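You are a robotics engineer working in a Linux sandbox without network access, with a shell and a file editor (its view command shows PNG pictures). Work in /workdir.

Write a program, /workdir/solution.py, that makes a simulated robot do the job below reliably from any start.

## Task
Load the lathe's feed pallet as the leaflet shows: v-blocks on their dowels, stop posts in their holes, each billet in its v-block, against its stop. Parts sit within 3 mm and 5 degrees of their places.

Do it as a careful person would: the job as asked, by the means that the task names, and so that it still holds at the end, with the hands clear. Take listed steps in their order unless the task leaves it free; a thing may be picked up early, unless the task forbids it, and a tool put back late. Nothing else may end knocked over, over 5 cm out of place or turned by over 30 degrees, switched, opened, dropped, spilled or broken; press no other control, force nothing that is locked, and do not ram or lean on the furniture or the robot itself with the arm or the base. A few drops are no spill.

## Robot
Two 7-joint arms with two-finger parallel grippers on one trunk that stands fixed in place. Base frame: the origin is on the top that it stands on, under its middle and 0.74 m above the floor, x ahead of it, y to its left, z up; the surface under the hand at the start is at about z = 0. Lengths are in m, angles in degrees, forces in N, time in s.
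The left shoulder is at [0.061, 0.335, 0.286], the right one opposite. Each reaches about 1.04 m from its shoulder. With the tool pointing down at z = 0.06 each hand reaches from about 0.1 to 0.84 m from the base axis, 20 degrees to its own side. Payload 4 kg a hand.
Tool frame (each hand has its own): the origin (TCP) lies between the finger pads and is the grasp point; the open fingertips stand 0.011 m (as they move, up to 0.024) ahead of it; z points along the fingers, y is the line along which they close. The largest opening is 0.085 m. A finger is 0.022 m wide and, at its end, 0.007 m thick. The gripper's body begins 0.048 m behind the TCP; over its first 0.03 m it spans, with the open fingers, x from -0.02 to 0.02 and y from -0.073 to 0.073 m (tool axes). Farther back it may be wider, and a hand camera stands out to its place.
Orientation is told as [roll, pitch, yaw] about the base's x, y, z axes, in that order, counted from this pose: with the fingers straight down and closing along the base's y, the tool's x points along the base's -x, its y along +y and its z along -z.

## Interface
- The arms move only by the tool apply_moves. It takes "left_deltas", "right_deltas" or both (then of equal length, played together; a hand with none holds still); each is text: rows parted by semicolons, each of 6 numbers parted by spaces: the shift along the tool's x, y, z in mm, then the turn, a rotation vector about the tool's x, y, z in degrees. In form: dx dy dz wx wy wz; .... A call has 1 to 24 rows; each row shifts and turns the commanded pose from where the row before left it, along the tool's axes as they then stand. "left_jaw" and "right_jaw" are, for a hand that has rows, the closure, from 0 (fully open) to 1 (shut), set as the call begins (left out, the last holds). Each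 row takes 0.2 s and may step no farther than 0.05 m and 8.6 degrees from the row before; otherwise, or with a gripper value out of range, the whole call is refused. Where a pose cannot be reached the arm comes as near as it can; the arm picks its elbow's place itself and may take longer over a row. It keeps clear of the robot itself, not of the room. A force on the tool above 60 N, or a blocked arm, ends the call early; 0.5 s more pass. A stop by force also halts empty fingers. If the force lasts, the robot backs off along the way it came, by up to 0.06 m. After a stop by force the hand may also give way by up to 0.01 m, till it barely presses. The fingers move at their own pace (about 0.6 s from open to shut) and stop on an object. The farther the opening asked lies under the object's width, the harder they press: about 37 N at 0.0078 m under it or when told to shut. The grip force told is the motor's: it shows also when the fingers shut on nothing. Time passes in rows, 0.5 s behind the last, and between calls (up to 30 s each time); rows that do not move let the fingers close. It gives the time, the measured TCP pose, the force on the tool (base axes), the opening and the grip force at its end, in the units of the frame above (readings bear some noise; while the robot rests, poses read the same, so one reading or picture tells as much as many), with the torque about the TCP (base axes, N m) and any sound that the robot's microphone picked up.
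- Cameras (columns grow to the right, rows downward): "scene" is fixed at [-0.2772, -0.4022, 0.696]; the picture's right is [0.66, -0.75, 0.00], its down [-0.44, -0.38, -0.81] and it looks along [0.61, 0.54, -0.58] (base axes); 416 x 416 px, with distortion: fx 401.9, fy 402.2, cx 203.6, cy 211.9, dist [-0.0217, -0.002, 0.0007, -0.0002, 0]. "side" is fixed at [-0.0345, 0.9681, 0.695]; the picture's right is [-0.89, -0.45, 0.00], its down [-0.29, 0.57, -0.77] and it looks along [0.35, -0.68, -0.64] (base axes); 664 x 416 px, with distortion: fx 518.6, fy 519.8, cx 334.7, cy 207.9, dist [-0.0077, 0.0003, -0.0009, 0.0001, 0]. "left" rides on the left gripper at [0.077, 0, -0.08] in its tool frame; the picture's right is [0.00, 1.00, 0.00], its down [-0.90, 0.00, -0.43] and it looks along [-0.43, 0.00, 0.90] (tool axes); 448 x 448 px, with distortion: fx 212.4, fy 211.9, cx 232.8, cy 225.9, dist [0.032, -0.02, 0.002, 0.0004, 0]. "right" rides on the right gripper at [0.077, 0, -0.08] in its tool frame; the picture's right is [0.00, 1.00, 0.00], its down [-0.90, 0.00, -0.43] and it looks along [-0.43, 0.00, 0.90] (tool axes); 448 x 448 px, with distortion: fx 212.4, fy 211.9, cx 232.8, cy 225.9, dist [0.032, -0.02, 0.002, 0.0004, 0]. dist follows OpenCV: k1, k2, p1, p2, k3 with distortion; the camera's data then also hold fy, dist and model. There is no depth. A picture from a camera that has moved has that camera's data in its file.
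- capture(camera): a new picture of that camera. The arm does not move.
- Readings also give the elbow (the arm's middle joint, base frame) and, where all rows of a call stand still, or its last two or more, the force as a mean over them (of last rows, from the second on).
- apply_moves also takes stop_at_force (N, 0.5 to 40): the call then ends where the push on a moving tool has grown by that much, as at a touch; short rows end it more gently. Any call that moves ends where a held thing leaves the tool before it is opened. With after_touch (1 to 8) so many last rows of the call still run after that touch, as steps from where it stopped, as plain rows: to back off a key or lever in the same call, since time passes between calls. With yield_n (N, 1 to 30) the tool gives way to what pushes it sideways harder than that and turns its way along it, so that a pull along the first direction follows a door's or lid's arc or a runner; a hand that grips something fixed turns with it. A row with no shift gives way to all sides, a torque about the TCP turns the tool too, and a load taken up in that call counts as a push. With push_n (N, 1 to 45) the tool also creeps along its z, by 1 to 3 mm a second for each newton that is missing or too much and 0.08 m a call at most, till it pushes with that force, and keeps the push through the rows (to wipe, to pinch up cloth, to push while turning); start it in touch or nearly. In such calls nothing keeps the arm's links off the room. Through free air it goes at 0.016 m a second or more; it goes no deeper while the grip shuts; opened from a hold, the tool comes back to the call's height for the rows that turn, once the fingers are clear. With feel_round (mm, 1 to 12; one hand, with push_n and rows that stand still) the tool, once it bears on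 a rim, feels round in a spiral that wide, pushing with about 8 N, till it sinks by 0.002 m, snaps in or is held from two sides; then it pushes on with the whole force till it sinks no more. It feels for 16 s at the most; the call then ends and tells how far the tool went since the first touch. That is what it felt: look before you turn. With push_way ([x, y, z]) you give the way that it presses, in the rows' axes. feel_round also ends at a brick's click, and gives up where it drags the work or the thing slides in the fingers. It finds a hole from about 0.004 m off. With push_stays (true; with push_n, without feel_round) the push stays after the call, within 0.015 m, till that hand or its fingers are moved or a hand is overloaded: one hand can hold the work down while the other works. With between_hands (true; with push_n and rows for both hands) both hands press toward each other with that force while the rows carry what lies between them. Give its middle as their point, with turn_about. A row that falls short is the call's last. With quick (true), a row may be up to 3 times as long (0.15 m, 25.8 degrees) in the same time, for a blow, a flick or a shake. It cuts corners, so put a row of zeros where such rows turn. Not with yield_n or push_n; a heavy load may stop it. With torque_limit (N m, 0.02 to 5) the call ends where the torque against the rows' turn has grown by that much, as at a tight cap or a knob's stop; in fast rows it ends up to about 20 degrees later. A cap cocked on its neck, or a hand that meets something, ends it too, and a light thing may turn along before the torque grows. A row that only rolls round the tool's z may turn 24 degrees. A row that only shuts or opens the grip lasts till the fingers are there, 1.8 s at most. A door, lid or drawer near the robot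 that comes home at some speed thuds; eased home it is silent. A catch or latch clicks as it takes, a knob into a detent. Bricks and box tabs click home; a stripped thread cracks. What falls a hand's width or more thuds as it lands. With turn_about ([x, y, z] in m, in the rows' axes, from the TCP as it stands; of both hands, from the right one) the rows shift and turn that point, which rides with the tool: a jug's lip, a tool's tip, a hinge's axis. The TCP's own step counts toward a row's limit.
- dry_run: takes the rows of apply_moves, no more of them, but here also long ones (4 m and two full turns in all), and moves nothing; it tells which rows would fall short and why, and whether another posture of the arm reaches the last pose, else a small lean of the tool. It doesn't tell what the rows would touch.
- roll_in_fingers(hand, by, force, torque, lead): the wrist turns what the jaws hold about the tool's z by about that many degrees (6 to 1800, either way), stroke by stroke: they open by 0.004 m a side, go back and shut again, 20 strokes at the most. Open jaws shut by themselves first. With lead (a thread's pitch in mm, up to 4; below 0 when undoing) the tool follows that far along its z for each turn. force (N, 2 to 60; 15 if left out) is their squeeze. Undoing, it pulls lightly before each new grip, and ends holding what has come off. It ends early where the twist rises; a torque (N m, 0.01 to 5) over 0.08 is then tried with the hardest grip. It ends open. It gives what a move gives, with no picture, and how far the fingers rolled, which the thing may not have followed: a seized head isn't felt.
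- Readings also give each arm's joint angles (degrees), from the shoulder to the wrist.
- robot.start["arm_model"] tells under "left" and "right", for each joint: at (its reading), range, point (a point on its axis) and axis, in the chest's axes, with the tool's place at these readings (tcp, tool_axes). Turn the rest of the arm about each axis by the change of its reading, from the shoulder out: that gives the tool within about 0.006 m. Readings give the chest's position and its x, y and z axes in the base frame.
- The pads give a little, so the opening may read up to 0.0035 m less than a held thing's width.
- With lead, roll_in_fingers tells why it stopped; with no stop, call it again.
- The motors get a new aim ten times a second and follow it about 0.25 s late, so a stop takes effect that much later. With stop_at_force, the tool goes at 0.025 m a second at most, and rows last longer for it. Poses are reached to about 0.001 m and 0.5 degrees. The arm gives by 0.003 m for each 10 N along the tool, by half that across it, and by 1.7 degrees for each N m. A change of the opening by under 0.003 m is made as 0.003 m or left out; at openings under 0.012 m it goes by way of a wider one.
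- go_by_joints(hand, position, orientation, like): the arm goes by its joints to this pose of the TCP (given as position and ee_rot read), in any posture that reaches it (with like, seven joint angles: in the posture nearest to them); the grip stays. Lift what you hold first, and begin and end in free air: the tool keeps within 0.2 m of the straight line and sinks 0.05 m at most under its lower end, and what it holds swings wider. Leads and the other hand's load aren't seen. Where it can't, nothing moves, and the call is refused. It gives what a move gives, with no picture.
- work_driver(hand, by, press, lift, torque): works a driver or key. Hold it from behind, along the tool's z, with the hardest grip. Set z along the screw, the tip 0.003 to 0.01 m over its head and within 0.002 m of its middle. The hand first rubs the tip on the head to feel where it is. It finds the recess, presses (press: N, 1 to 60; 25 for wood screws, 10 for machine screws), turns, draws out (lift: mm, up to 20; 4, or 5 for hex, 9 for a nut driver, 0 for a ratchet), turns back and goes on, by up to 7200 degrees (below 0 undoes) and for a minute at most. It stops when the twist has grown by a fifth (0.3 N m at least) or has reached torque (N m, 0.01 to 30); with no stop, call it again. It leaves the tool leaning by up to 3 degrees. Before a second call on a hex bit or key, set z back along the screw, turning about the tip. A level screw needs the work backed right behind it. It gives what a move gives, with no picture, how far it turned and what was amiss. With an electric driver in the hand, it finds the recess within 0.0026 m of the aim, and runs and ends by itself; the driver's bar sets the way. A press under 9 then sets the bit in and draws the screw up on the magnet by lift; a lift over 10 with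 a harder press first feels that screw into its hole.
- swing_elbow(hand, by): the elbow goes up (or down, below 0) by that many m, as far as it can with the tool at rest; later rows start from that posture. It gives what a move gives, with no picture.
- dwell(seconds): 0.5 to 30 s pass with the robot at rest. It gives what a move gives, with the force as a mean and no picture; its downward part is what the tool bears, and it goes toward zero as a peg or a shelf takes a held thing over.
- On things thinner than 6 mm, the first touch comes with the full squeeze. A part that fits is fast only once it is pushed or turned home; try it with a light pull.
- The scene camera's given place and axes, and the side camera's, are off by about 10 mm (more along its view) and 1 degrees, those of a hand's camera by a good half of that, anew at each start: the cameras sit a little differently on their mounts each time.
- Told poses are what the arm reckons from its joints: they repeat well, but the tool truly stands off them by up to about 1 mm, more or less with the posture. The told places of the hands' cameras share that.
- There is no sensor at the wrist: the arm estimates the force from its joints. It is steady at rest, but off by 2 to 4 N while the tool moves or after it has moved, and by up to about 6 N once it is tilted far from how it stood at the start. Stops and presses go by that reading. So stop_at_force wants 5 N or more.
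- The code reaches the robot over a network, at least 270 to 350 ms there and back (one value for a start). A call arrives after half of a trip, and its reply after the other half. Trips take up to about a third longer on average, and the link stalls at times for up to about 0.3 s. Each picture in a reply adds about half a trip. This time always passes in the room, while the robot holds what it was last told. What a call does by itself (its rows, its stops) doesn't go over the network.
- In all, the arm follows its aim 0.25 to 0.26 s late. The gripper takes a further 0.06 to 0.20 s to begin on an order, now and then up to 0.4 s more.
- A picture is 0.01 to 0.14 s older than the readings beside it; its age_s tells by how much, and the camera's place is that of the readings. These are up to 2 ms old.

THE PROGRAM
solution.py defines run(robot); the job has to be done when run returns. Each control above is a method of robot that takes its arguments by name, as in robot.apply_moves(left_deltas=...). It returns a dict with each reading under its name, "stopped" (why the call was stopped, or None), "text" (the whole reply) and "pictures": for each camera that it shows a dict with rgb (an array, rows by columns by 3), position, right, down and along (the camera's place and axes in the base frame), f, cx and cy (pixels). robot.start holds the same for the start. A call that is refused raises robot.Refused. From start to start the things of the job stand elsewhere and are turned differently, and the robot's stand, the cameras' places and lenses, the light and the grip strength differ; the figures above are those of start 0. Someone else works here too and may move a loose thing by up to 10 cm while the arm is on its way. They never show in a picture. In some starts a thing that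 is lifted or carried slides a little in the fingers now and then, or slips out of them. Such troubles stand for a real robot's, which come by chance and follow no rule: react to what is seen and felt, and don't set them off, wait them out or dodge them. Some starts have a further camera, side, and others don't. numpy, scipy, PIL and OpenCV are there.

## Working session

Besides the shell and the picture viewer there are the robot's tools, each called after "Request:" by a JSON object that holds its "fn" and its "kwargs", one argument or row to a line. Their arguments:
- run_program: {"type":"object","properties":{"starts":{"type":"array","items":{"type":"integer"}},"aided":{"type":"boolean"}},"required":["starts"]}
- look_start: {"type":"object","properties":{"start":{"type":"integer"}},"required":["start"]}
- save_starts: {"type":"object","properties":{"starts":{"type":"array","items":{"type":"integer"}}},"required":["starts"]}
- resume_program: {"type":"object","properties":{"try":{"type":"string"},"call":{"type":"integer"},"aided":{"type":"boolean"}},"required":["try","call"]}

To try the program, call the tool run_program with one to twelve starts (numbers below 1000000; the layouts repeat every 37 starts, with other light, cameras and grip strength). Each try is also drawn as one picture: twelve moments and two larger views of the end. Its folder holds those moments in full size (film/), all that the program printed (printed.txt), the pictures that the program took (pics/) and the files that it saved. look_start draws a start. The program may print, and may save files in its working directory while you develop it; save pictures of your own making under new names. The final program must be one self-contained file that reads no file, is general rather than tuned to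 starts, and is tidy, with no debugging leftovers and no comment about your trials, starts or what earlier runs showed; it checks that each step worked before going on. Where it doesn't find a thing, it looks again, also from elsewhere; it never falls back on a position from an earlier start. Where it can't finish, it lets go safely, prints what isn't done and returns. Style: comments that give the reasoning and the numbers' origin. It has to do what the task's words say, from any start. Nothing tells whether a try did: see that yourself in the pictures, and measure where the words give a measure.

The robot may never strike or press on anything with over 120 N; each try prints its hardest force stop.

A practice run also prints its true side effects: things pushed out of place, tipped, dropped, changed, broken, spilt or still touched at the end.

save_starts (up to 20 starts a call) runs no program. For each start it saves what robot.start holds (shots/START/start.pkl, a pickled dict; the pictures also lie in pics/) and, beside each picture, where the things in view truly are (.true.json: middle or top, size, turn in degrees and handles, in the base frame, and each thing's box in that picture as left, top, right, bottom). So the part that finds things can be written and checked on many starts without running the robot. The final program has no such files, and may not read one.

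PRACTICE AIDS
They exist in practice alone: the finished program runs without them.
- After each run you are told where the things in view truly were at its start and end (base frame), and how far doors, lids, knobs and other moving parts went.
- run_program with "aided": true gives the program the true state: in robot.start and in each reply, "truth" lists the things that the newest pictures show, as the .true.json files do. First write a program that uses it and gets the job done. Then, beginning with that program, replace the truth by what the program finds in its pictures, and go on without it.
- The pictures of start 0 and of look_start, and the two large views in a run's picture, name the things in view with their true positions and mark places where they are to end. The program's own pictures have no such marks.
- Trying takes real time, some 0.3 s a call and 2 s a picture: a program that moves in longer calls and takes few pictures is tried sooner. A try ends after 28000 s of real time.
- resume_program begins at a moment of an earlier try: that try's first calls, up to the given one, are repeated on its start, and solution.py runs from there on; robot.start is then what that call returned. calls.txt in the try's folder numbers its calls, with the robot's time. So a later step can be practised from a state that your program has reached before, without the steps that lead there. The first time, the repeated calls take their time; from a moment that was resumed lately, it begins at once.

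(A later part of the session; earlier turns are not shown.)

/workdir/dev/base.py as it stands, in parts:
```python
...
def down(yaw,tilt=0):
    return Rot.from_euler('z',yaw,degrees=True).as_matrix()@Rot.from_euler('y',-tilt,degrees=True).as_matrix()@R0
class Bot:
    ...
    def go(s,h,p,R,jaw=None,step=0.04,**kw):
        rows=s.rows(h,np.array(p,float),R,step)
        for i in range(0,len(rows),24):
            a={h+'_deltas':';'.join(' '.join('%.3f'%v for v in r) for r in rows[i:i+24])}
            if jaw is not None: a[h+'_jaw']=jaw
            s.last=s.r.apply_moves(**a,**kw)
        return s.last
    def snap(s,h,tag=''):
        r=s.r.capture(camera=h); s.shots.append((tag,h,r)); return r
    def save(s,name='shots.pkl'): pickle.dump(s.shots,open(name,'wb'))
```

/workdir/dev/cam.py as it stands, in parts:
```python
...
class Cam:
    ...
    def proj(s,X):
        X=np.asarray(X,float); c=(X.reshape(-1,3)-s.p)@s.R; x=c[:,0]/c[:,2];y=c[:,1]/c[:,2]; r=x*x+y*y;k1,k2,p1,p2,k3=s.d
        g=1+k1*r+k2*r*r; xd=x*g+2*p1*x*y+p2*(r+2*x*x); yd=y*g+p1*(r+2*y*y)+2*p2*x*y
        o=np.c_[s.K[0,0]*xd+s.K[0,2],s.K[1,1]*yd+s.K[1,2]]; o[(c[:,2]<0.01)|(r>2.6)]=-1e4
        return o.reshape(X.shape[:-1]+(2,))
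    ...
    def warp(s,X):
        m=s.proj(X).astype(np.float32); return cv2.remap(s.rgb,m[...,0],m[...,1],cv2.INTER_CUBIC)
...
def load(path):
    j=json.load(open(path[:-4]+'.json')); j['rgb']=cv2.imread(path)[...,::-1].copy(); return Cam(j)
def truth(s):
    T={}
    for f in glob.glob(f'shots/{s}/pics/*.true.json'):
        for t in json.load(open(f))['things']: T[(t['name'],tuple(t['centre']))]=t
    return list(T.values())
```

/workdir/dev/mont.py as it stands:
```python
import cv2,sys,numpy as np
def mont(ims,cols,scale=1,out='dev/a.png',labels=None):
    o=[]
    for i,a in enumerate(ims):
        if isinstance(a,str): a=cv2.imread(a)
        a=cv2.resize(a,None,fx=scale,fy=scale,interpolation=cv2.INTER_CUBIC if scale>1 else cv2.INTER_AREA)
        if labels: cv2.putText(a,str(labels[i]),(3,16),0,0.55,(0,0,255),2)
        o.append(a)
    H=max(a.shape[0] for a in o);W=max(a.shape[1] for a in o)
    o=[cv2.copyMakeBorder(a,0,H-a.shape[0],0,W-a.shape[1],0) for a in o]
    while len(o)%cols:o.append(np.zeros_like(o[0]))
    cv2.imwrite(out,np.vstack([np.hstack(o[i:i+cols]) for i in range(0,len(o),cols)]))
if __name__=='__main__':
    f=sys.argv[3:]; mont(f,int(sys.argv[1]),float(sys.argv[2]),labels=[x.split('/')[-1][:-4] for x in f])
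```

Request:
{"fn": "run_program", "kwargs": {
  "starts": [0]
}}

```text
start 0: the program ran to its end; ended at 146 s after 112 calls; force stops 0; side effects: none; picture: runs/005_start0/film.png
truly, at the start (base frame, m): pallet plate middle [0.226, 0.211, 0.015], turned -93.0 degrees; blue v-block middle [0.459, 0.548, 0.017], turned -5.0 degrees; stop post middle [0.465, 0.288, 0.038], turned -90.0 degrees; aluminium billet middle [0.38, -0.11, 0.034], turned -90.0 degrees; green v-block middle [0.382, 0.645, 0.013], turned -13.0 degrees; stop post middle [0.465, 0.244, 0.038], turned -90.0 degrees; copper billet middle [0.51, -0.001, 0.014], turned -122.0 degrees; red v-block middle [0.592, 0.589, 0.016], turned -19.0 degrees; stop post middle [0.465, 0.2, 0.038], turned -90.0 degrees; nylon billet middle [0.256, -0.11, 0.031], turned -90.0 degrees; yellow v-block middle [0.263, 0.466, 0.014], turned -79.0 degrees; stop post middle [0.465, 0.156, 0.038], turned -90.0 degrees; steel billet middle [0.47, -0.241, 0.016], turned 100.0 degrees; white v-block middle [0.455, 0.393, 0.012], turned 30.0 degrees; stop post middle [0.465, 0.112, 0.038], turned -90.0 degrees; brass billet middle [0.318, -0.11, 0.022], turned -90.0 degrees
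truly, at the end (base frame, m): pallet plate middle [0.226, 0.211, 0.015], turned -93.0 degrees; blue v-block middle [0.459, 0.548, 0.017], turned -5.0 degrees; stop post middle [0.465, 0.288, 0.038], turned -90.0 degrees; aluminium billet middle [0.38, -0.11, 0.034], turned -90.0 degrees; green v-block middle [0.382, 0.645, 0.013], turned -13.0 degrees; stop post middle [0.465, 0.244, 0.038], turned -90.0 degrees; copper billet middle [0.51, -0.001, 0.014], turned -122.0 degrees; red v-block middle [0.592, 0.589, 0.016], turned -19.0 degrees; stop post middle [0.465, 0.2, 0.038], turned -90.0 degrees; nylon billet middle [0.256, -0.11, 0.031], turned -90.0 degrees; yellow v-block middle [0.263, 0.466, 0.014], turned -79.0 degrees; stop post middle [0.465, 0.156, 0.038], turned -90.0 degrees; steel billet middle [0.47, -0.241, 0.016], turned 100.0 degrees; white v-block middle [0.455, 0.393, 0.012], turned 30.0 degrees; stop post middle [0.465, 0.112, 0.038], turned -90.0 degrees; brass billet middle [0.318, -0.11, 0.022], turned -90.0 degrees
pallet [0.242  0.21   0.2254] [0.2421, 0.2099, 0.2254] [0.0, 0.0, 0.0] None 0
pallet [0.2955 0.21   0.1177] [0.2963, 0.2102, 0.1182] [-0.2, 14.9, 0.0] None 0
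pallet [0.277  0.32   0.0899] [0.2776, 0.3203, 0.0893] [0.1, 0.0, -0.2] None 0
pallet [0.277  0.1    0.0899] [0.2771, 0.0997, 0.089] [-0.2, -0.2, 0.4] None 0
pallet [0.2634 0.2235 0.1286] [0.2638, 0.2238, 0.1287] [0.0, 0.1, 30.0] None 0
pallet [0.2447 0.2366 0.1286] [0.2448, 0.2369, 0.1288] [0.1, 0.1, 80.2] None 0
pallet [0.2377 0.1367 0.131 ] [0.2376, 0.137, 0.1309] [-0.1, -19.7, 80.3] None 0
pallet [0.2259 0.2269 0.148 ] [0.226, 0.2271, 0.1475] [-0.1, -0.3, 129.9] None 0
pallet [0.2134 0.2147 0.1286] [0.2145, 0.2146, 0.1296] [0.3, 0.0, 169.8] None 0
pallet [0.2011 0.3069 0.0802] [0.2134, 0.2209, 0.1259] [0.3, 0.0, 169.8] None 0
yellow [0.3115 0.4754 0.0823] [0.3118, 0.476, 0.0827] [-0.2, 9.9, 11.4] None 0
yellow [0.2649 0.4664 0.0985] [0.2796, 0.4692, 0.1182] [0.0, -13.4, 11.3] None 0
yellow [0.2536 0.5145 0.0823] [0.2539, 0.5156, 0.0818] [-0.1, 10.2, 100.7] None 0
yellow [0.2626 0.4679 0.0985] [0.2626, 0.468, 0.0983] [-0.1, -24.9, 101.1] None 0
green [0.3931 0.6932 0.0823] [0.3938, 0.6924, 0.0835] [0.2, 9.9, 77.1] None 0
green [0.3824 0.6468 0.0985] [0.3831, 0.647, 0.0986] [0.0, -24.9, 76.8] None 0
green [0.3338 0.6561 0.0823] [0.3337, 0.6561, 0.082] [-0.1, 9.9, 166.6] None 0
green [0.3802 0.6454 0.0985] [0.3805, 0.6453, 0.0978] [0.3, -25.1, 167.1] None 0
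blue [0.4633 0.5973 0.0823] [0.4634, 0.5975, 0.082] [-0.1, 10.3, 85.0] None 0
blue [0.4592 0.5499 0.0985] [0.4588, 0.5482, 0.0984] [0.2, -25.1, 84.7] None 0
blue [0.5077 0.5566 0.0823] [0.5079, 0.5564, 0.0824] [0.1, 9.9, 10.1] None 0
blue [0.4609 0.5483 0.0985] [0.4611, 0.5484, 0.0979] [0.0, -25.2, 10.1] None 0
white [0.4303 0.4358 0.0823] [0.4303, 0.4352, 0.082] [-0.2, 10.4, 119.7] None 0
white [0.4541 0.3946 0.0985] [0.4537, 0.3948, 0.0978] [0.0, -25.0, 120.0] None 0
white [0.49   0.428  0.0823] [0.4903, 0.4284, 0.0825] [0.0, 10.2, 45.0] None 0
white [0.4563 0.3943 0.0985] [0.4567, 0.3937, 0.0986] [-0.1, -25.0, 44.9] None 0
red [0.6081 0.6357 0.0823] [0.6077, 0.6364, 0.0829] [0.2, 9.6, 70.6] None 0
red [0.5926 0.5908 0.0985] [0.5928, 0.5904, 0.098] [0.2, -25.3, 70.7] None 0
red [0.6413 0.5856 0.0823] [0.6386, 0.586, 0.0867] [1.1, 8.2, 0.4] None 0
red [0.5939 0.5889 0.0985] [0.594, 0.5882, 0.0988] [0.1, -24.8, -4.3] None 0
```

```bash
cd /workdir; python3 - <<'E'
import sys; sys.path.insert(0,'dev')
from cam import *
from mont import mont
S=pickle.load(open('runs/005_start0/shots.pkl','rb'))
mont([S[i][2]['pictures']['left']['rgb'][...,::-1] for i in (0,1,2,5,6,8)],3,1.45)
print([ (s[0],s[2]['q']) for s in S[:12]])
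E
```

```text
[('pallet', [-4.8, -6.9, -33.3, 128.0, -4.4, 57.8, 154.0]), ('pallet', [-2.4, 25.5, -30.0, 122.4, 7.5, 48.8, 147.9]), ('pallet', [-17.8, 16.6, -24.3, 143.9, 18.6, 22.0, 157.3]), ('pallet', [28.1, 25.1, -23.7, 127.7, 19.8, 30.3, 112.6]), ('pallet', [9.9, 9.2, -19.3, 138.4, 5.4, 33.1, 116.5]), ('pallet', [15.1, 5.9, -12.0, 142.0, 2.1, 32.2, 70.9]), ('pallet', [58.4, 21.5, -3.9, 122.9, 16.9, 52.7, 25.2]), ('pallet', [39.2, 0.5, 7.6, 142.0, 0.2, 37.8, 18.4]), ('pallet', [41.8, 3.3, 6.2, 144.7, -1.2, 31.8, -24.4]), ('pallet', [14.0, 4.6, -21.9, 145.1, 2.9, 30.6, -28.1]), ('yellow', [-46.5, 29.4, -25.3, 123.5, 21.2, 41.5, 174.3]), ('yellow', [-90.1, 16.5, -58.9, 144.9, 33.6, 16.3, 170.9])]
```

View /workdir/dev/a.png

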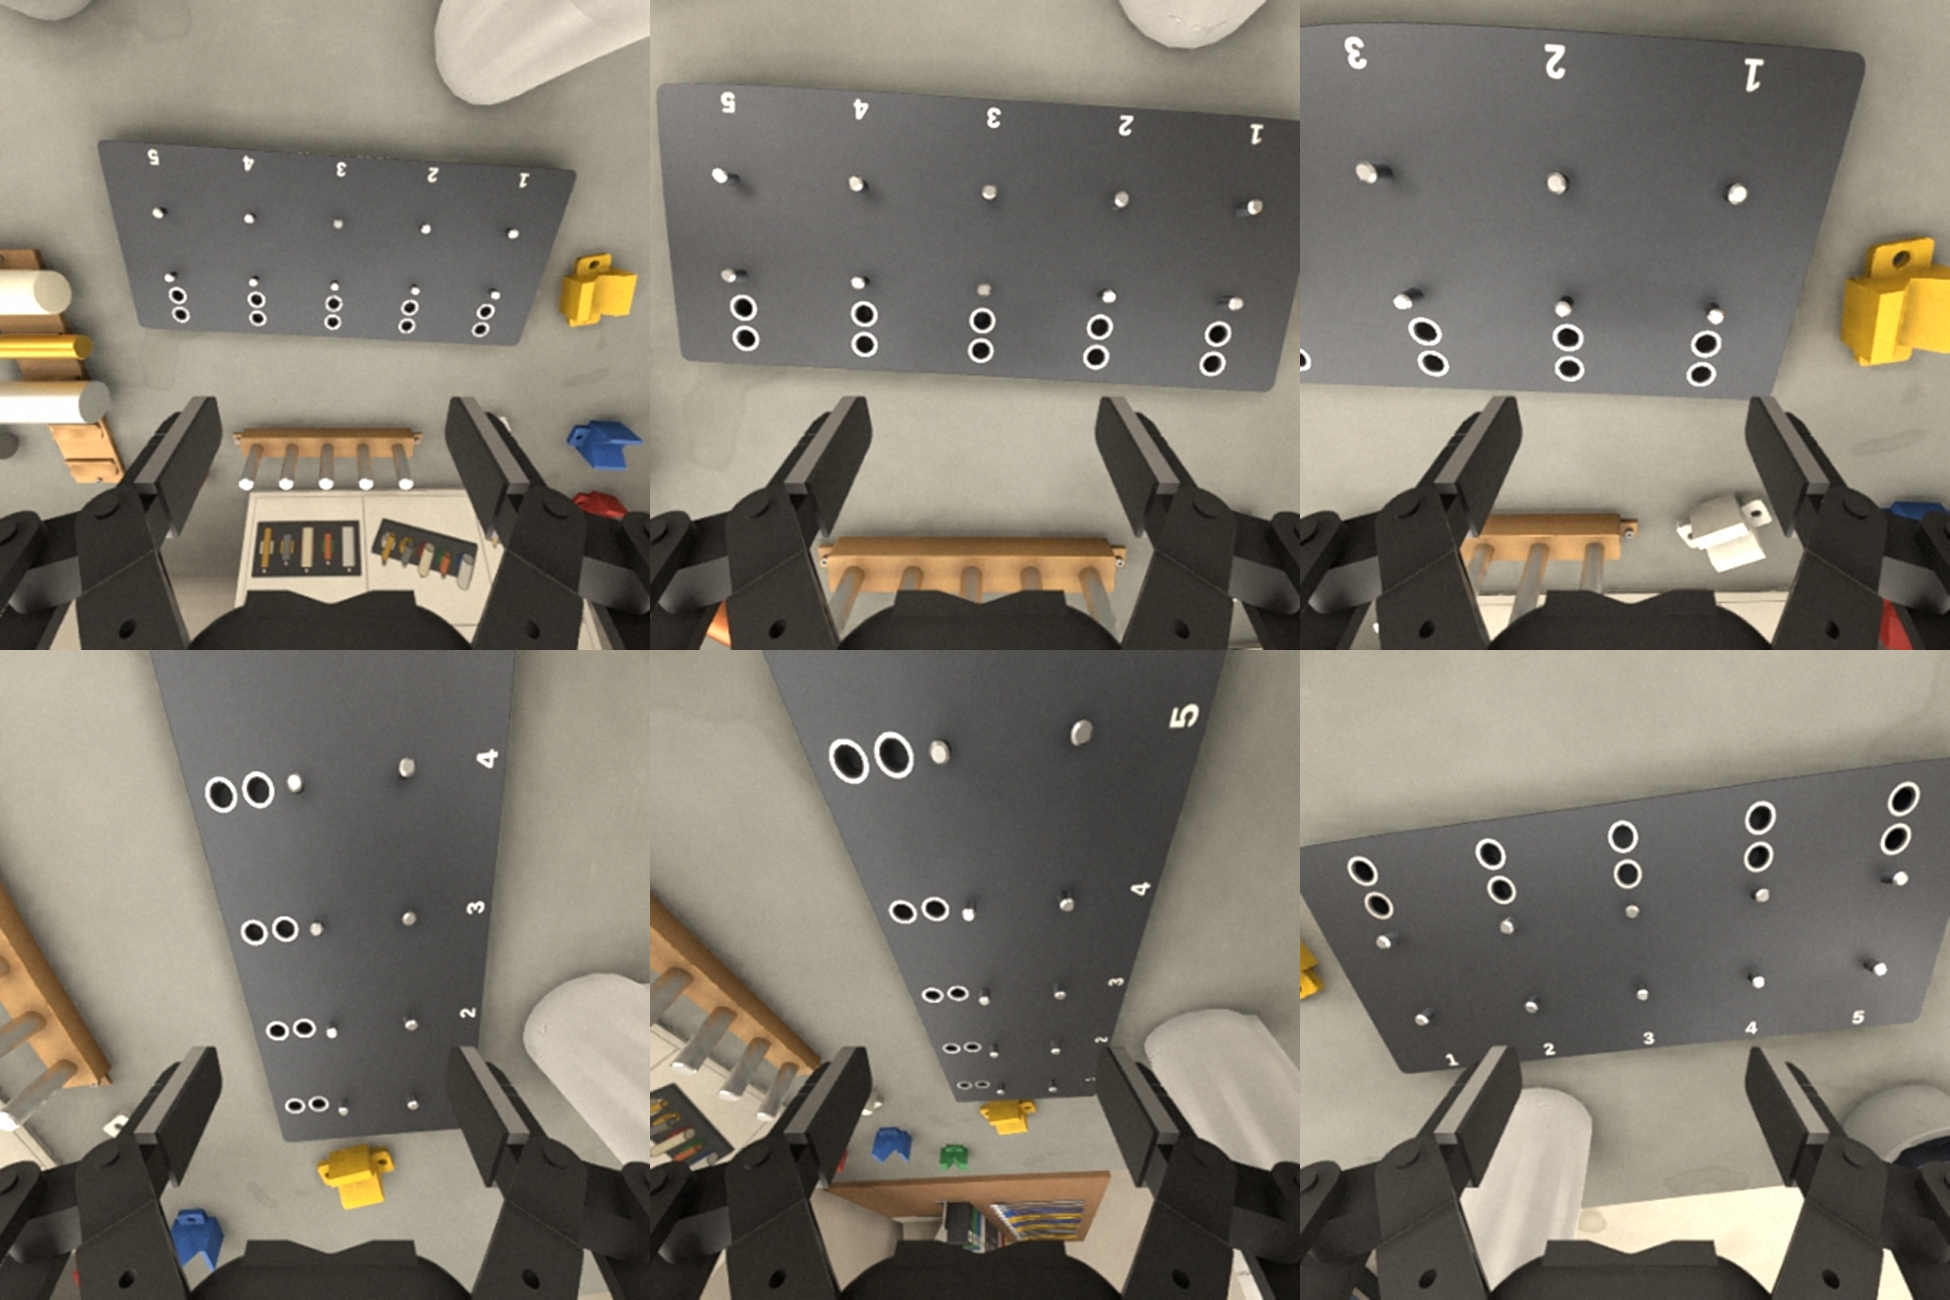

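```bash
cd /workdir; python3 - <<'E'
import sys; sys.path.insert(0,'dev')
from cam import *
from mont import mont
S=pickle.load(open('runs/005_start0/shots.pkl','rb'))
T={t['name'].split()[0]:t for t in truth(0)}
ims=[]
for s in S[10:]:
    C=Cam(s[2]['pictures']['left']); u,v=C.proj(T[s[0]]['centre']).astype(int)
    ims.append(C.rgb[v-65:v+65,u-65:u+65,::-1])
mont([ims[i] for j in range(4) for i in range(j,20,4)],5,2.9)
E
```

```text
(no output)
```

View /workdir/dev/a.png

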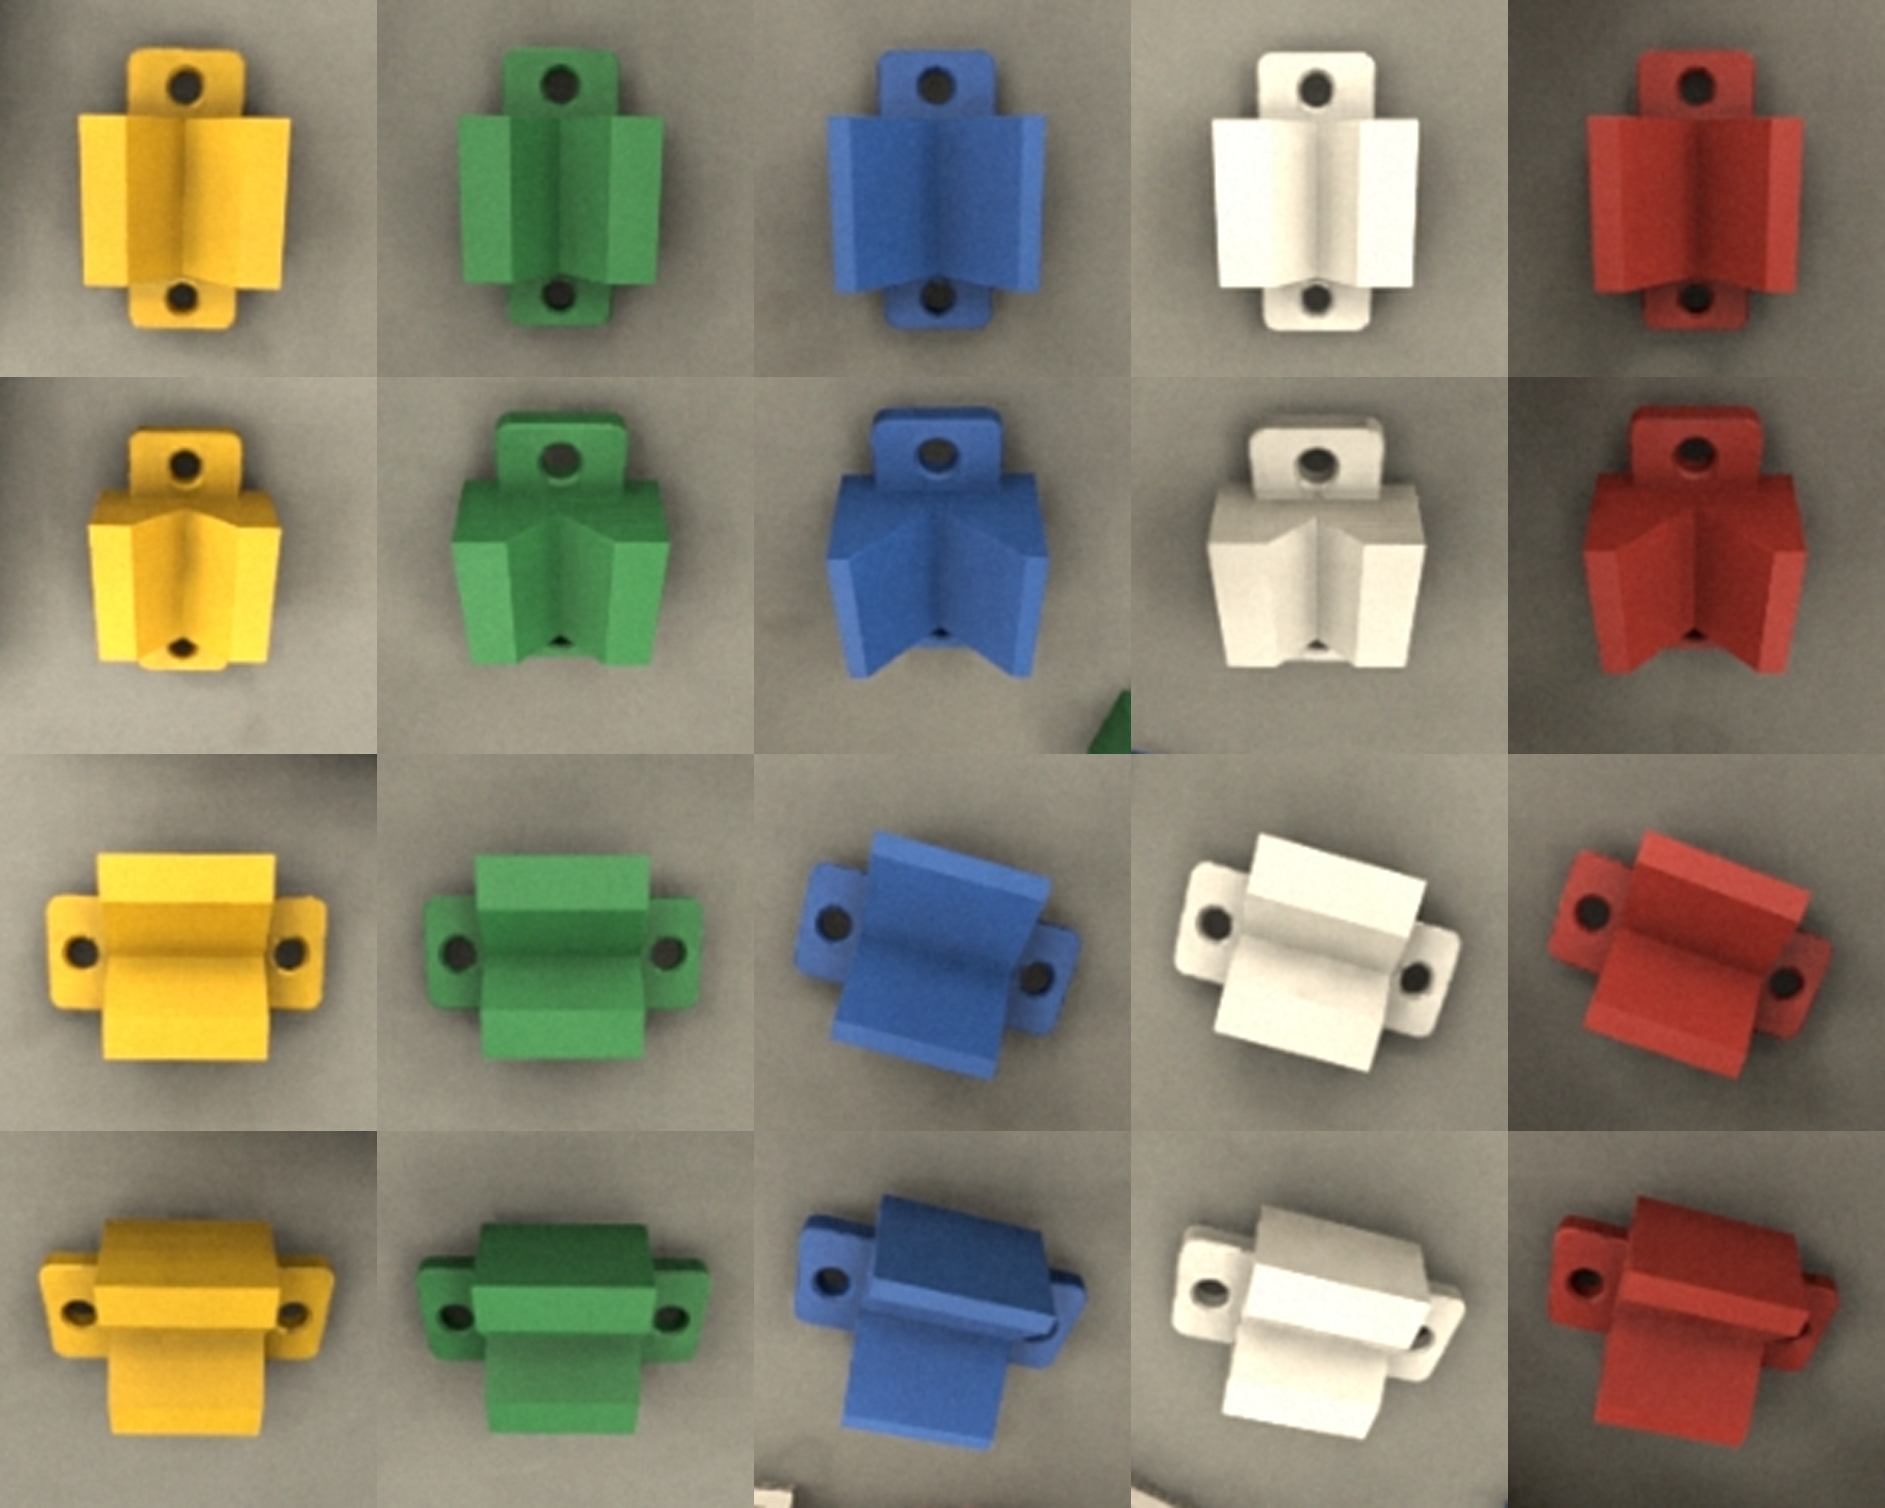

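```bash
cd /workdir; cat > dev/ba.py <<'E'
import sys; sys.path.insert(0,'dev')
from cam import *
from base import *
from scipy.optimize import least_squares
S=pickle.load(open('runs/005_start0/shots.pkl','rb'))[:9]
C=[Cam(s[2]['pictures']['left']) for s in S]
for s,c in list(zip(S,C))[:3]:
    p,R=s[2]['pose']; print('cam in tool',R.T@(c.p-p), np.round(R.T@c.R,4).tolist())
th=np.radians(-93); P0=np.array([0.226,0.211,0]); Rp=Rot.from_euler('z',th).as_matrix()
def patch(c,X0,h=0.014,res=0.00025):
    g=np.arange(-h,h+1e-9,res); u,v=np.meshgrid(g,g); X=X0+u[...,None]*Rp[:,0]+v[...,None]*Rp[:,1]
    return cv2.cvtColor(c.warp(X),cv2.COLOR_RGB2GRAY).astype(np.float32),X,u,v
pts=[(x,y,z,k) for x in np.arange(-2,3)*0.078 for y,z,k in((0.067,0.018,'r'),(0.047,0.018,'r'),(0.027,0.03,'d'),(-0.029,0.03,'d'))]
obs=[]
for i,c in enumerate(C):
    for j,(x,y,z,k) in enumerate(pts):
        X0=P0+Rp@[x,y,z]; uv=c.proj(X0)
        if not(12<uv[0]<436 and 12<uv[1]<(285 if abs(uv[0]-228)<70 else 262)): continue
        for it in range(3):
            g,X,u,v=patch(c,X0,0.018); r=np.hypot(u,v)
            if k=='r': t=np.exp(-((r-0.0072)/0.0012)**2)
            else: t=(r<0.0035)*1.
            t=t[36:-36,36:-36].astype(np.float32) if k=='r' else t[48:-48,48:-48].astype(np.float32)
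            m=cv2.matchTemplate(g,t,cv2.TM_CCOEFF_NORMED); a,b=np.unravel_index(m[1:-1,1:-1].argmax(),m[1:-1,1:-1].shape);a+=1;b+=1
            da=(m[a-1,b]-m[a+1,b])/2/(m[a-1,b]+m[a+1,b]-2*m[a,b]); db=(m[a,b-1]-m[a,b+1])/2/(m[a,b-1]+m[a,b+1]-2*m[a,b])
            X0=X0+Rp@np.array([(b+db-m.shape[1]//2)*0.00025,(a+da-m.shape[0]//2)*0.00025,0])
        if m[a,b]>0.7: obs.append((i,j,c.proj(X0)))
print(len(obs))
import copy
def cams(x,free):
    o=[]
    for i,c in enumerate(C):
        d=copy.copy(c); d.p=c.p+c.R@x[:3]*1e-3; d.R=c.R@Rot.from_rotvec(x[3:6]*1e-3).as_matrix()
        if free: e=x[66+6*i:72+6*i]; d.p=d.p+e[:3]*1e-3; d.R=Rot.from_rotvec(e[3:]*1e-3).as_matrix()@d.R
        o.append(d)
    return o
for free in (0,1):
    def res(x):
        D=cams(x,free); X=x[6:66].reshape(-1,3)*1e-3
        r=np.concatenate([D[i].proj(P0+Rp@X[j])-uv for i,j,uv in obs])
        return np.r_[r/0.15,(x[66:].reshape(-1,6)/[.5,.5,.5,1,1,1]).ravel()] if free else r/0.15
    x0=np.r_[np.zeros(6),np.array([p[:3] for p in pts]).ravel()*1e3,np.zeros(54*free)]
    s=least_squares(res,x0,loss='soft_l1'); x=s.x
    print('handeye',x[:6].round(2),'rms px',np.sqrt(np.mean(s.fun[:2*len(obs)]**2))*0.15,'med',np.median(np.abs(s.fun[:2*len(obs)]))*.15)
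    if free: print(x[6:66].reshape(5,12).round(2)); print(x[66:].reshape(-1,6).round(2))
pickle.dump(x[:6],open('dev/he0.pkl','wb'))
D=cams(x,1); X=x[6:66].reshape(-1,3)*1e-3
g,_,u,v=patch(D[2],P0+Rp@X[4]); r=np.hypot(u,v); print([ (k/2,int(g[np.abs(r*1e3-k/2)<0.25].mean())) for k in range(6,22)])
g,_,u,v=patch(D[2],P0+Rp@X[7]); r=np.hypot(u,v); print([ (k/2,int(g[np.abs(r*1e3-k/2)<0.25].mean())) for k in range(1,12)])
u,v=np.meshgrid(np.arange(-0.21,0.21,0.00025),np.arange(0.1,-0.1,-0.00025)); w=D[1].warp(P0+np.dstack([u,v,0*u+X[0,2]])@Rp.T); cv2.imwrite('dev/a.png',w[...,::-1])
E
python3 dev/ba.py
```

```text
cam in tool [ 0.0775 -0.0003 -0.0807] [[0.0007, -0.9024, -0.4309], [1.0, 0.0002, 0.0011], [-0.0009, -0.4309, 0.9024]]
cam in tool [ 0.07751896 -0.00017982 -0.08016258] [[0.0001, -0.9027, -0.4302], [1.0, -0.0001, 0.0004], [-0.0004, -0.4302, 0.9027]]
cam in tool [ 0.07739883 -0.00032968 -0.0805007 ] [[0.0008, -0.9026, -0.4304], [1.0, 0.0006, 0.0005], [-0.0001, -0.4304, 0.9026]]
144
handeye [ 1.56 -1.21 -1.23  6.4   3.28 -2.38] rms px 0.19564126938635648 med 0.1042700535443899
handeye [ 1.51 -1.18 -0.99  7.23  3.62 -0.74] rms px 0.14092008009550397 med 0.04989227294737475
[[-151.61   65.48   19.26 -151.64   45.49   19.24 -151.61   25.23   28.36
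  -151.88  -30.86   27.87]
 [ -75.53   65.37   19.12  -75.59   45.34   19.1   -75.64   25.08   28.27
   -75.87  -31.01   27.43]
 [   0.52   65.19   19.21    0.46   45.21   19.12    0.65   24.92   28.82
     0.49  -31.06   28.27]
 [  76.53   64.98   19.42   76.48   45.     19.44   76.55   24.82   28.43
    76.44  -31.13   28.27]
 [ 152.38   64.8    19.51  152.33   44.83   19.49  152.58   24.69   28.7
   152.47  -31.2    29.1 ]]
[[ 0.18 -0.05 -0.15  0.25 -0.29  0.17]
 [-0.01 -0.13  0.11  0.1   0.   -0.23]
 [ 0.07  0.19 -0.28 -0.   -0.78 -0.26]
 [-0.12  0.22 -0.18 -0.72  0.07 -0.18]
 [ 0.   -0.2   0.02  0.04  0.15 -0.29]
 [ 0.03 -0.08  0.27 -0.26  0.52  0.  ]
 [-0.06 -0.   -0.01 -0.45  0.48  0.76]
 [ 0.05  0.01  0.23  0.15 -0.04  0.52]
 [-0.12  0.04 -0.    1.12 -0.13 -0.2 ]]
[(3.0, 26), (3.5, 27), (4.0, 29), (4.5, 38), (5.0, 65), (5.5, 121), (6.0, 192), (6.5, 242), (7.0, 254), (7.5, 254), (8.0, 240), (8.5, 193), (9.0, 149), (9.5, 132), (10.0, 130), (10.5, 132)]
[(0.5, 238), (1.0, 238), (1.5, 239), (2.0, 237), (2.5, 229), (3.0, 207), (3.5, 167), (4.0, 120), (4.5, 90), (5.0, 84), (5.5, 90)]
```

```bash
cd /workdir
cat dev/base.py > solution.py; cat >> solution.py <<'E'
def run(robot):
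    b=Bot(robot)
    def show(t): r=b.last; print(t,r['time'],r['left_position'],r['left_ee_rot'],r['left_ft_force'],r['left_finger_gap'],r['left_grasp_force'],r['stopped'])
    def mv(s,**k): b.last=robot.apply_moves(left_deltas=s,**k); show(s[:30])
    def dw(t=0.5): b.last=robot.dwell(seconds=t); show('dwell')
    dw(); mv('0 0 0 0 0 0'); mv('0 0 0 0 0 0')
    mv('0 40 0 0 0 0;0 40 0 0 0 0;40 0 0 0 0 0'); dw(); dw(); mv('0 0 0 0 0 0'); dw()
    for i in range(4): mv('0.3 0 0 0 0 0')
    dw()
    for i in range(4): mv('-0.3 0 0 0 0 0')
    for i in range(3): mv('0 0.3 0 0 0 0.2')
    dw()
    b.go('left',[0.37,0.2,0.06],down(0)); show('go')
    for j in (0,0.2,0.4,0.6,0.8,1):
        mv('0 0 0 0 0 0',left_jaw=j)
        b.go('left',[0.37,0.2,0.035],down(0)); b.snap('left',str(b.last['left_finger_gap']))
        mv('0 0 15 0 0 0;0 0 15 0 0 0',stop_at_force=6); dw()
        b.go('left',[0.37,0.2,0.06],down(0))
    b.go('left',[0.35,0.2,0.2],down(0)); b.go('right',[0.35,-0.1,0.2],down(90,50)); b.go('right',[0.35,0.0,0.2],down(90,70))
    for yaw in (0,90):
        b.go('left',[0.35,0.2,0.2],down(yaw),jaw=0.4); b.snap('right','hand')
    b.go('left',[0.35,0.2,0.12],down(90),jaw=0.4); b.snap('right','hand')
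    b.go('left',[0.35,0.2,0.12],down(0),jaw=0.4); b.snap('right','hand')
    b.save()
E
```

```text
(no output)
```

Request:
{"fn": "run_program", "kwargs": {
  "starts": [0],
  "aided": true
}}

```text
start 0: the program ran to its end; ended at 86 s after 69 calls; force stops 0; side effects: none; picture: runs/006_start0/film.png
truly, at the start (base frame, m): pallet plate middle [0.226, 0.211, 0.015], turned -93.0 degrees; blue v-block middle [0.459, 0.548, 0.017], turned -5.0 degrees; stop post middle [0.465, 0.288, 0.038], turned -90.0 degrees; aluminium billet middle [0.38, -0.11, 0.034], turned -90.0 degrees; green v-block middle [0.382, 0.645, 0.013], turned -13.0 degrees; stop post middle [0.465, 0.244, 0.038], turned -90.0 degrees; copper billet middle [0.51, -0.001, 0.014], turned -122.0 degrees; red v-block middle [0.592, 0.589, 0.016], turned -19.0 degrees; stop post middle [0.465, 0.2, 0.038], turned -90.0 degrees; nylon billet middle [0.256, -0.11, 0.031], turned -90.0 degrees; yellow v-block middle [0.263, 0.466, 0.014], turned -79.0 degrees; stop post middle [0.465, 0.156, 0.038], turned -90.0 degrees; steel billet middle [0.47, -0.241, 0.016], turned 100.0 degrees; white v-block middle [0.455, 0.393, 0.012], turned 30.0 degrees; stop post middle [0.465, 0.112, 0.038], turned -90.0 degrees; brass billet middle [0.318, -0.11, 0.022], turned -90.0 degrees
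truly, at the end (base frame, m): pallet plate middle [0.226, 0.211, 0.015], turned -93.0 degrees; blue v-block middle [0.459, 0.548, 0.017], turned -5.0 degrees; stop post middle [0.465, 0.288, 0.038], turned -90.0 degrees; aluminium billet middle [0.38, -0.11, 0.034], turned -90.0 degrees; green v-block middle [0.382, 0.645, 0.013], turned -13.0 degrees; stop post middle [0.465, 0.244, 0.038], turned -90.0 degrees; copper billet middle [0.51, -0.001, 0.014], turned -122.0 degrees; red v-block middle [0.592, 0.589, 0.016], turned -19.0 degrees; stop post middle [0.465, 0.2, 0.038], turned -90.0 degrees; nylon billet middle [0.256, -0.11, 0.031], turned -90.0 degrees; yellow v-block middle [0.263, 0.466, 0.014], turned -79.0 degrees; stop post middle [0.465, 0.156, 0.038], turned -90.0 degrees; steel billet middle [0.47, -0.241, 0.016], turned 100.0 degrees; white v-block middle [0.455, 0.393, 0.012], turned 30.0 degrees; stop post middle [0.465, 0.112, 0.038], turned -90.0 degrees; brass billet middle [0.318, -0.11, 0.022], turned -90.0 degrees
, 0.0108] [0.0, -0.2, 0.1] [-1.0, -0.9, 0.5] 0.0853 0.1 stopped in row 2 (left hand): the force on the tool changed by as much as was asked; the commanded pose now lies on the row's line, as far along as the tool got
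dwell 31.5 [0.3701, 0.2005, 0.0108] [0.0, -0.3, 0.1] [-0.9, -0.9, -0.5] 0.0853 0.6 None
0 0 0 0 0 0 34.1 [0.3698, 0.1999, 0.0599] [0.0, 0.1, -0.4] [0.3, -0.7, -1.5] 0.0684 0.1 None
0 0 15 0 0 0;0 0 15 0 0 0 37.7 [0.3706, 0.1999, 0.0168] [0.0, 0.1, 0.1] [-0.3, -0.3, 0.4] 0.0684 0.1 stopped in row 2 (left hand): the force on the tool changed by as much as was asked; the commanded pose now lies on the row's line, as far along as the tool got
dwell 39.0 [0.3707, 0.1999, 0.0168] [0.0, 0.1, 0.1] [-0.5, -0.4, 0.0] 0.0684 0.3 None
0 0 0 0 0 0 41.4 [0.3692, 0.2003, 0.0597] [0.0, -0.1, 0.1] [0.6, -0.8, -1.1] 0.0512 0.1 None
0 0 15 0 0 0;0 0 15 0 0 0 44.7 [0.3699, 0.2003, 0.0207] [0.0, 0.0, 0.1] [1.3, -0.6, 0.5] 0.0512 0.1 stopped in row 2 (left hand): the force on the tool changed by as much as was asked; the commanded pose now lies on the row's line, as far along as the tool got
dwell 46.0 [0.3699, 0.2002, 0.0207] [0.0, -0.1, 0.1] [1.0, -0.4, 0.1] 0.0512 0.2 None
0 0 0 0 0 0 48.4 [0.3704, 0.1994, 0.0598] [0.0, -0.1, 0.1] [0.0, -0.2, -2.3] 0.0344 0.0 None
0 0 15 0 0 0;0 0 15 0 0 0 51.6 [0.3706, 0.2002, 0.0231] [0.0, 0.1, -0.4] [-0.6, -1.3, 0.0] 0.0344 0.4 stopped in row 2 (left hand): the force on the tool changed by as much as was asked; the commanded pose now lies on the row's line, as far along as the tool got
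dwell 52.9 [0.3708, 0.2003, 0.0231] [0.0, 0.1, -0.4] [-0.3, -1.2, -0.4] 0.0344 0.1 None
0 0 0 0 0 0 55.1 [0.3689, 0.2006, 0.0601] [0.0, 0.0, 0.1] [0.2, 0.0, -1.1] 0.0172 0.1 None
0 0 15 0 0 0;0 0 15 0 0 0 58.2 [0.371, 0.1996, 0.0243] [0.0, 0.1, 0.1] [-0.5, 0.7, 0.1] 0.0172 0.1 stopped in row 2 (left hand): the force on the tool changed by as much as was asked; the commanded pose now lies on the row's line, as far along as the tool got
dwell 59.5 [0.371, 0.1996, 0.0243] [0.0, 0.0, 0.1] [-0.5, 0.5, -0.5] 0.0172 0.0 None
0 0 0 0 0 0 62.0 [0.3696, 0.1998, 0.0594] [0.0, 0.0, 0.1] [-0.8, -0.2, -0.6] 0.0 26.8 None
0 0 15 0 0 0;0 0 15 0 0 0 65.1 [0.3701, 0.2003, 0.0239] [0.0, 0.0, 0.1] [-0.5, 0.3, 0.0] 0.0 27.6 stopped in row 2 (left hand): the force on the tool changed by as much as was asked; the commanded pose now lies on the row's line, as far along as the tool got
dwell 66.4 [0.3701, 0.2001, 0.0239] [0.0, 0.0, 0.1] [-0.6, 0.1, -0.7] 0.0 27.3 None
```

```bash
cd /workdir; head -22 runs/006_start0/printed.txt | cut -c1-130; python3 - <<'E'
import sys; sys.path.insert(0,'dev')
from cam import *
from mont import mont
S=pickle.load(open('runs/006_start0/shots.pkl','rb'))
mont([S[i][2]['pictures'][S[i][1]]['rgb'][...,::-1] for i in (2,4,6,7,8,9)],3,1.3)
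E
```

```text
dwell 1.2 [0.4447, 0.1164, 0.248] [0.0, 0.0, 0.0] [-0.1, 0.1, 0.0] 0.0853 0.0 None
0 0 0 0 0 0 2.2 [0.4447, 0.1164, 0.248] [0.0, 0.0, 0.0] [-0.1, 0.0, 0.0] 0.0853 0.1 None
0 0 0 0 0 0 3.2 [0.4447, 0.1165, 0.248] [0.0, 0.0, 0.0] [-0.1, 0.0, 0.0] 0.0853 0.2 None
0 40 0 0 0 0;0 40 0 0 0 0;40 0 4.8 [0.4044, 0.1962, 0.2484] [0.0, -0.1, 0.0] [-1.1, -0.4, -0.8] 0.0853 0.2 None
dwell 6.1 [0.4047, 0.1966, 0.2475] [0.0, 0.0, 0.0] [-1.0, -0.4, -0.8] 0.0853 0.0 None
dwell 7.4 [0.4047, 0.1966, 0.2475] [0.0, 0.0, 0.0] [-1.0, -0.4, -0.8] 0.0853 0.1 None
0 0 0 0 0 0 8.4 [0.4047, 0.1966, 0.2475] [0.0, 0.0, 0.0] [-1.1, -0.4, -0.8] 0.0853 0.0 None
dwell 9.7 [0.4047, 0.1966, 0.2475] [0.0, 0.0, 0.0] [-1.1, -0.5, -0.7] 0.0853 0.0 None
0.3 0 0 0 0 0 10.7 [0.4047, 0.1966, 0.2475] [0.0, 0.0, 0.0] [-1.0, -0.5, -0.8] 0.0853 0.0 None
0.3 0 0 0 0 0 11.8 [0.4047, 0.1966, 0.2475] [0.0, 0.0, 0.0] [-1.1, -0.4, -0.8] 0.0853 0.0 None
0.3 0 0 0 0 0 12.8 [0.4039, 0.1966, 0.2483] [0.0, 0.0, 0.0] [-0.5, -0.7, -1.2] 0.0853 0.2 None
0.3 0 0 0 0 0 13.8 [0.4039, 0.1966, 0.2482] [0.0, 0.0, 0.0] [-0.5, -0.7, -1.2] 0.0853 0.0 None
dwell 15.1 [0.4039, 0.1966, 0.2482] [0.0, 0.0, 0.0] [-0.6, -0.7, -1.3] 0.0853 0.1 None
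-0.3 0 0 0 0 0 16.1 [0.4039, 0.1966, 0.2482] [0.0, 0.0, 0.0] [-0.5, -0.6, -1.3] 0.0853 0.2 None
-0.3 0 0 0 0 0 17.1 [0.4039, 0.1966, 0.2482] [0.0, 0.0, 0.0] [-0.5, -0.7, -1.3] 0.0853 0.1 None
-0.3 0 0 0 0 0 18.1 [0.4039, 0.1966, 0.2482] [0.0, 0.0, 0.0] [-0.5, -0.7, -1.3] 0.0853 0.1 None
-0.3 0 0 0 0 0 19.1 [0.4039, 0.1966, 0.2482] [0.0, 0.0, 0.0] [-0.5, -0.7, -1.2] 0.0853 0.1 None
0 0.3 0 0 0 0.2 20.2 [0.4046, 0.1974, 0.2483] [0.0, 0.0, 0.0] [-0.4, -0.8, -1.3] 0.0853 0.1 None
0 0.3 0 0 0 0.2 21.2 [0.4045, 0.1973, 0.2482] [0.0, 0.0, -0.5] [-0.4, -1.0, -1.0] 0.0853 0.0 None
0 0.3 0 0 0 0.2 22.2 [0.4045, 0.1973, 0.2482] [0.0, 0.0, -0.5] [-0.4, -0.9, -1.0] 0.0853 0.0 None
dwell 23.5 [0.4045, 0.1973, 0.2482] [0.0, 0.0, -0.5] [-0.4, -1.0, -1.0] 0.0853 0.0 None
go 25.4 [0.3699, 0.2003, 0.0597] [0.0, 0.2, -0.1] [0.1, -0.4, 0.3] 0.0853 0.1 None
```

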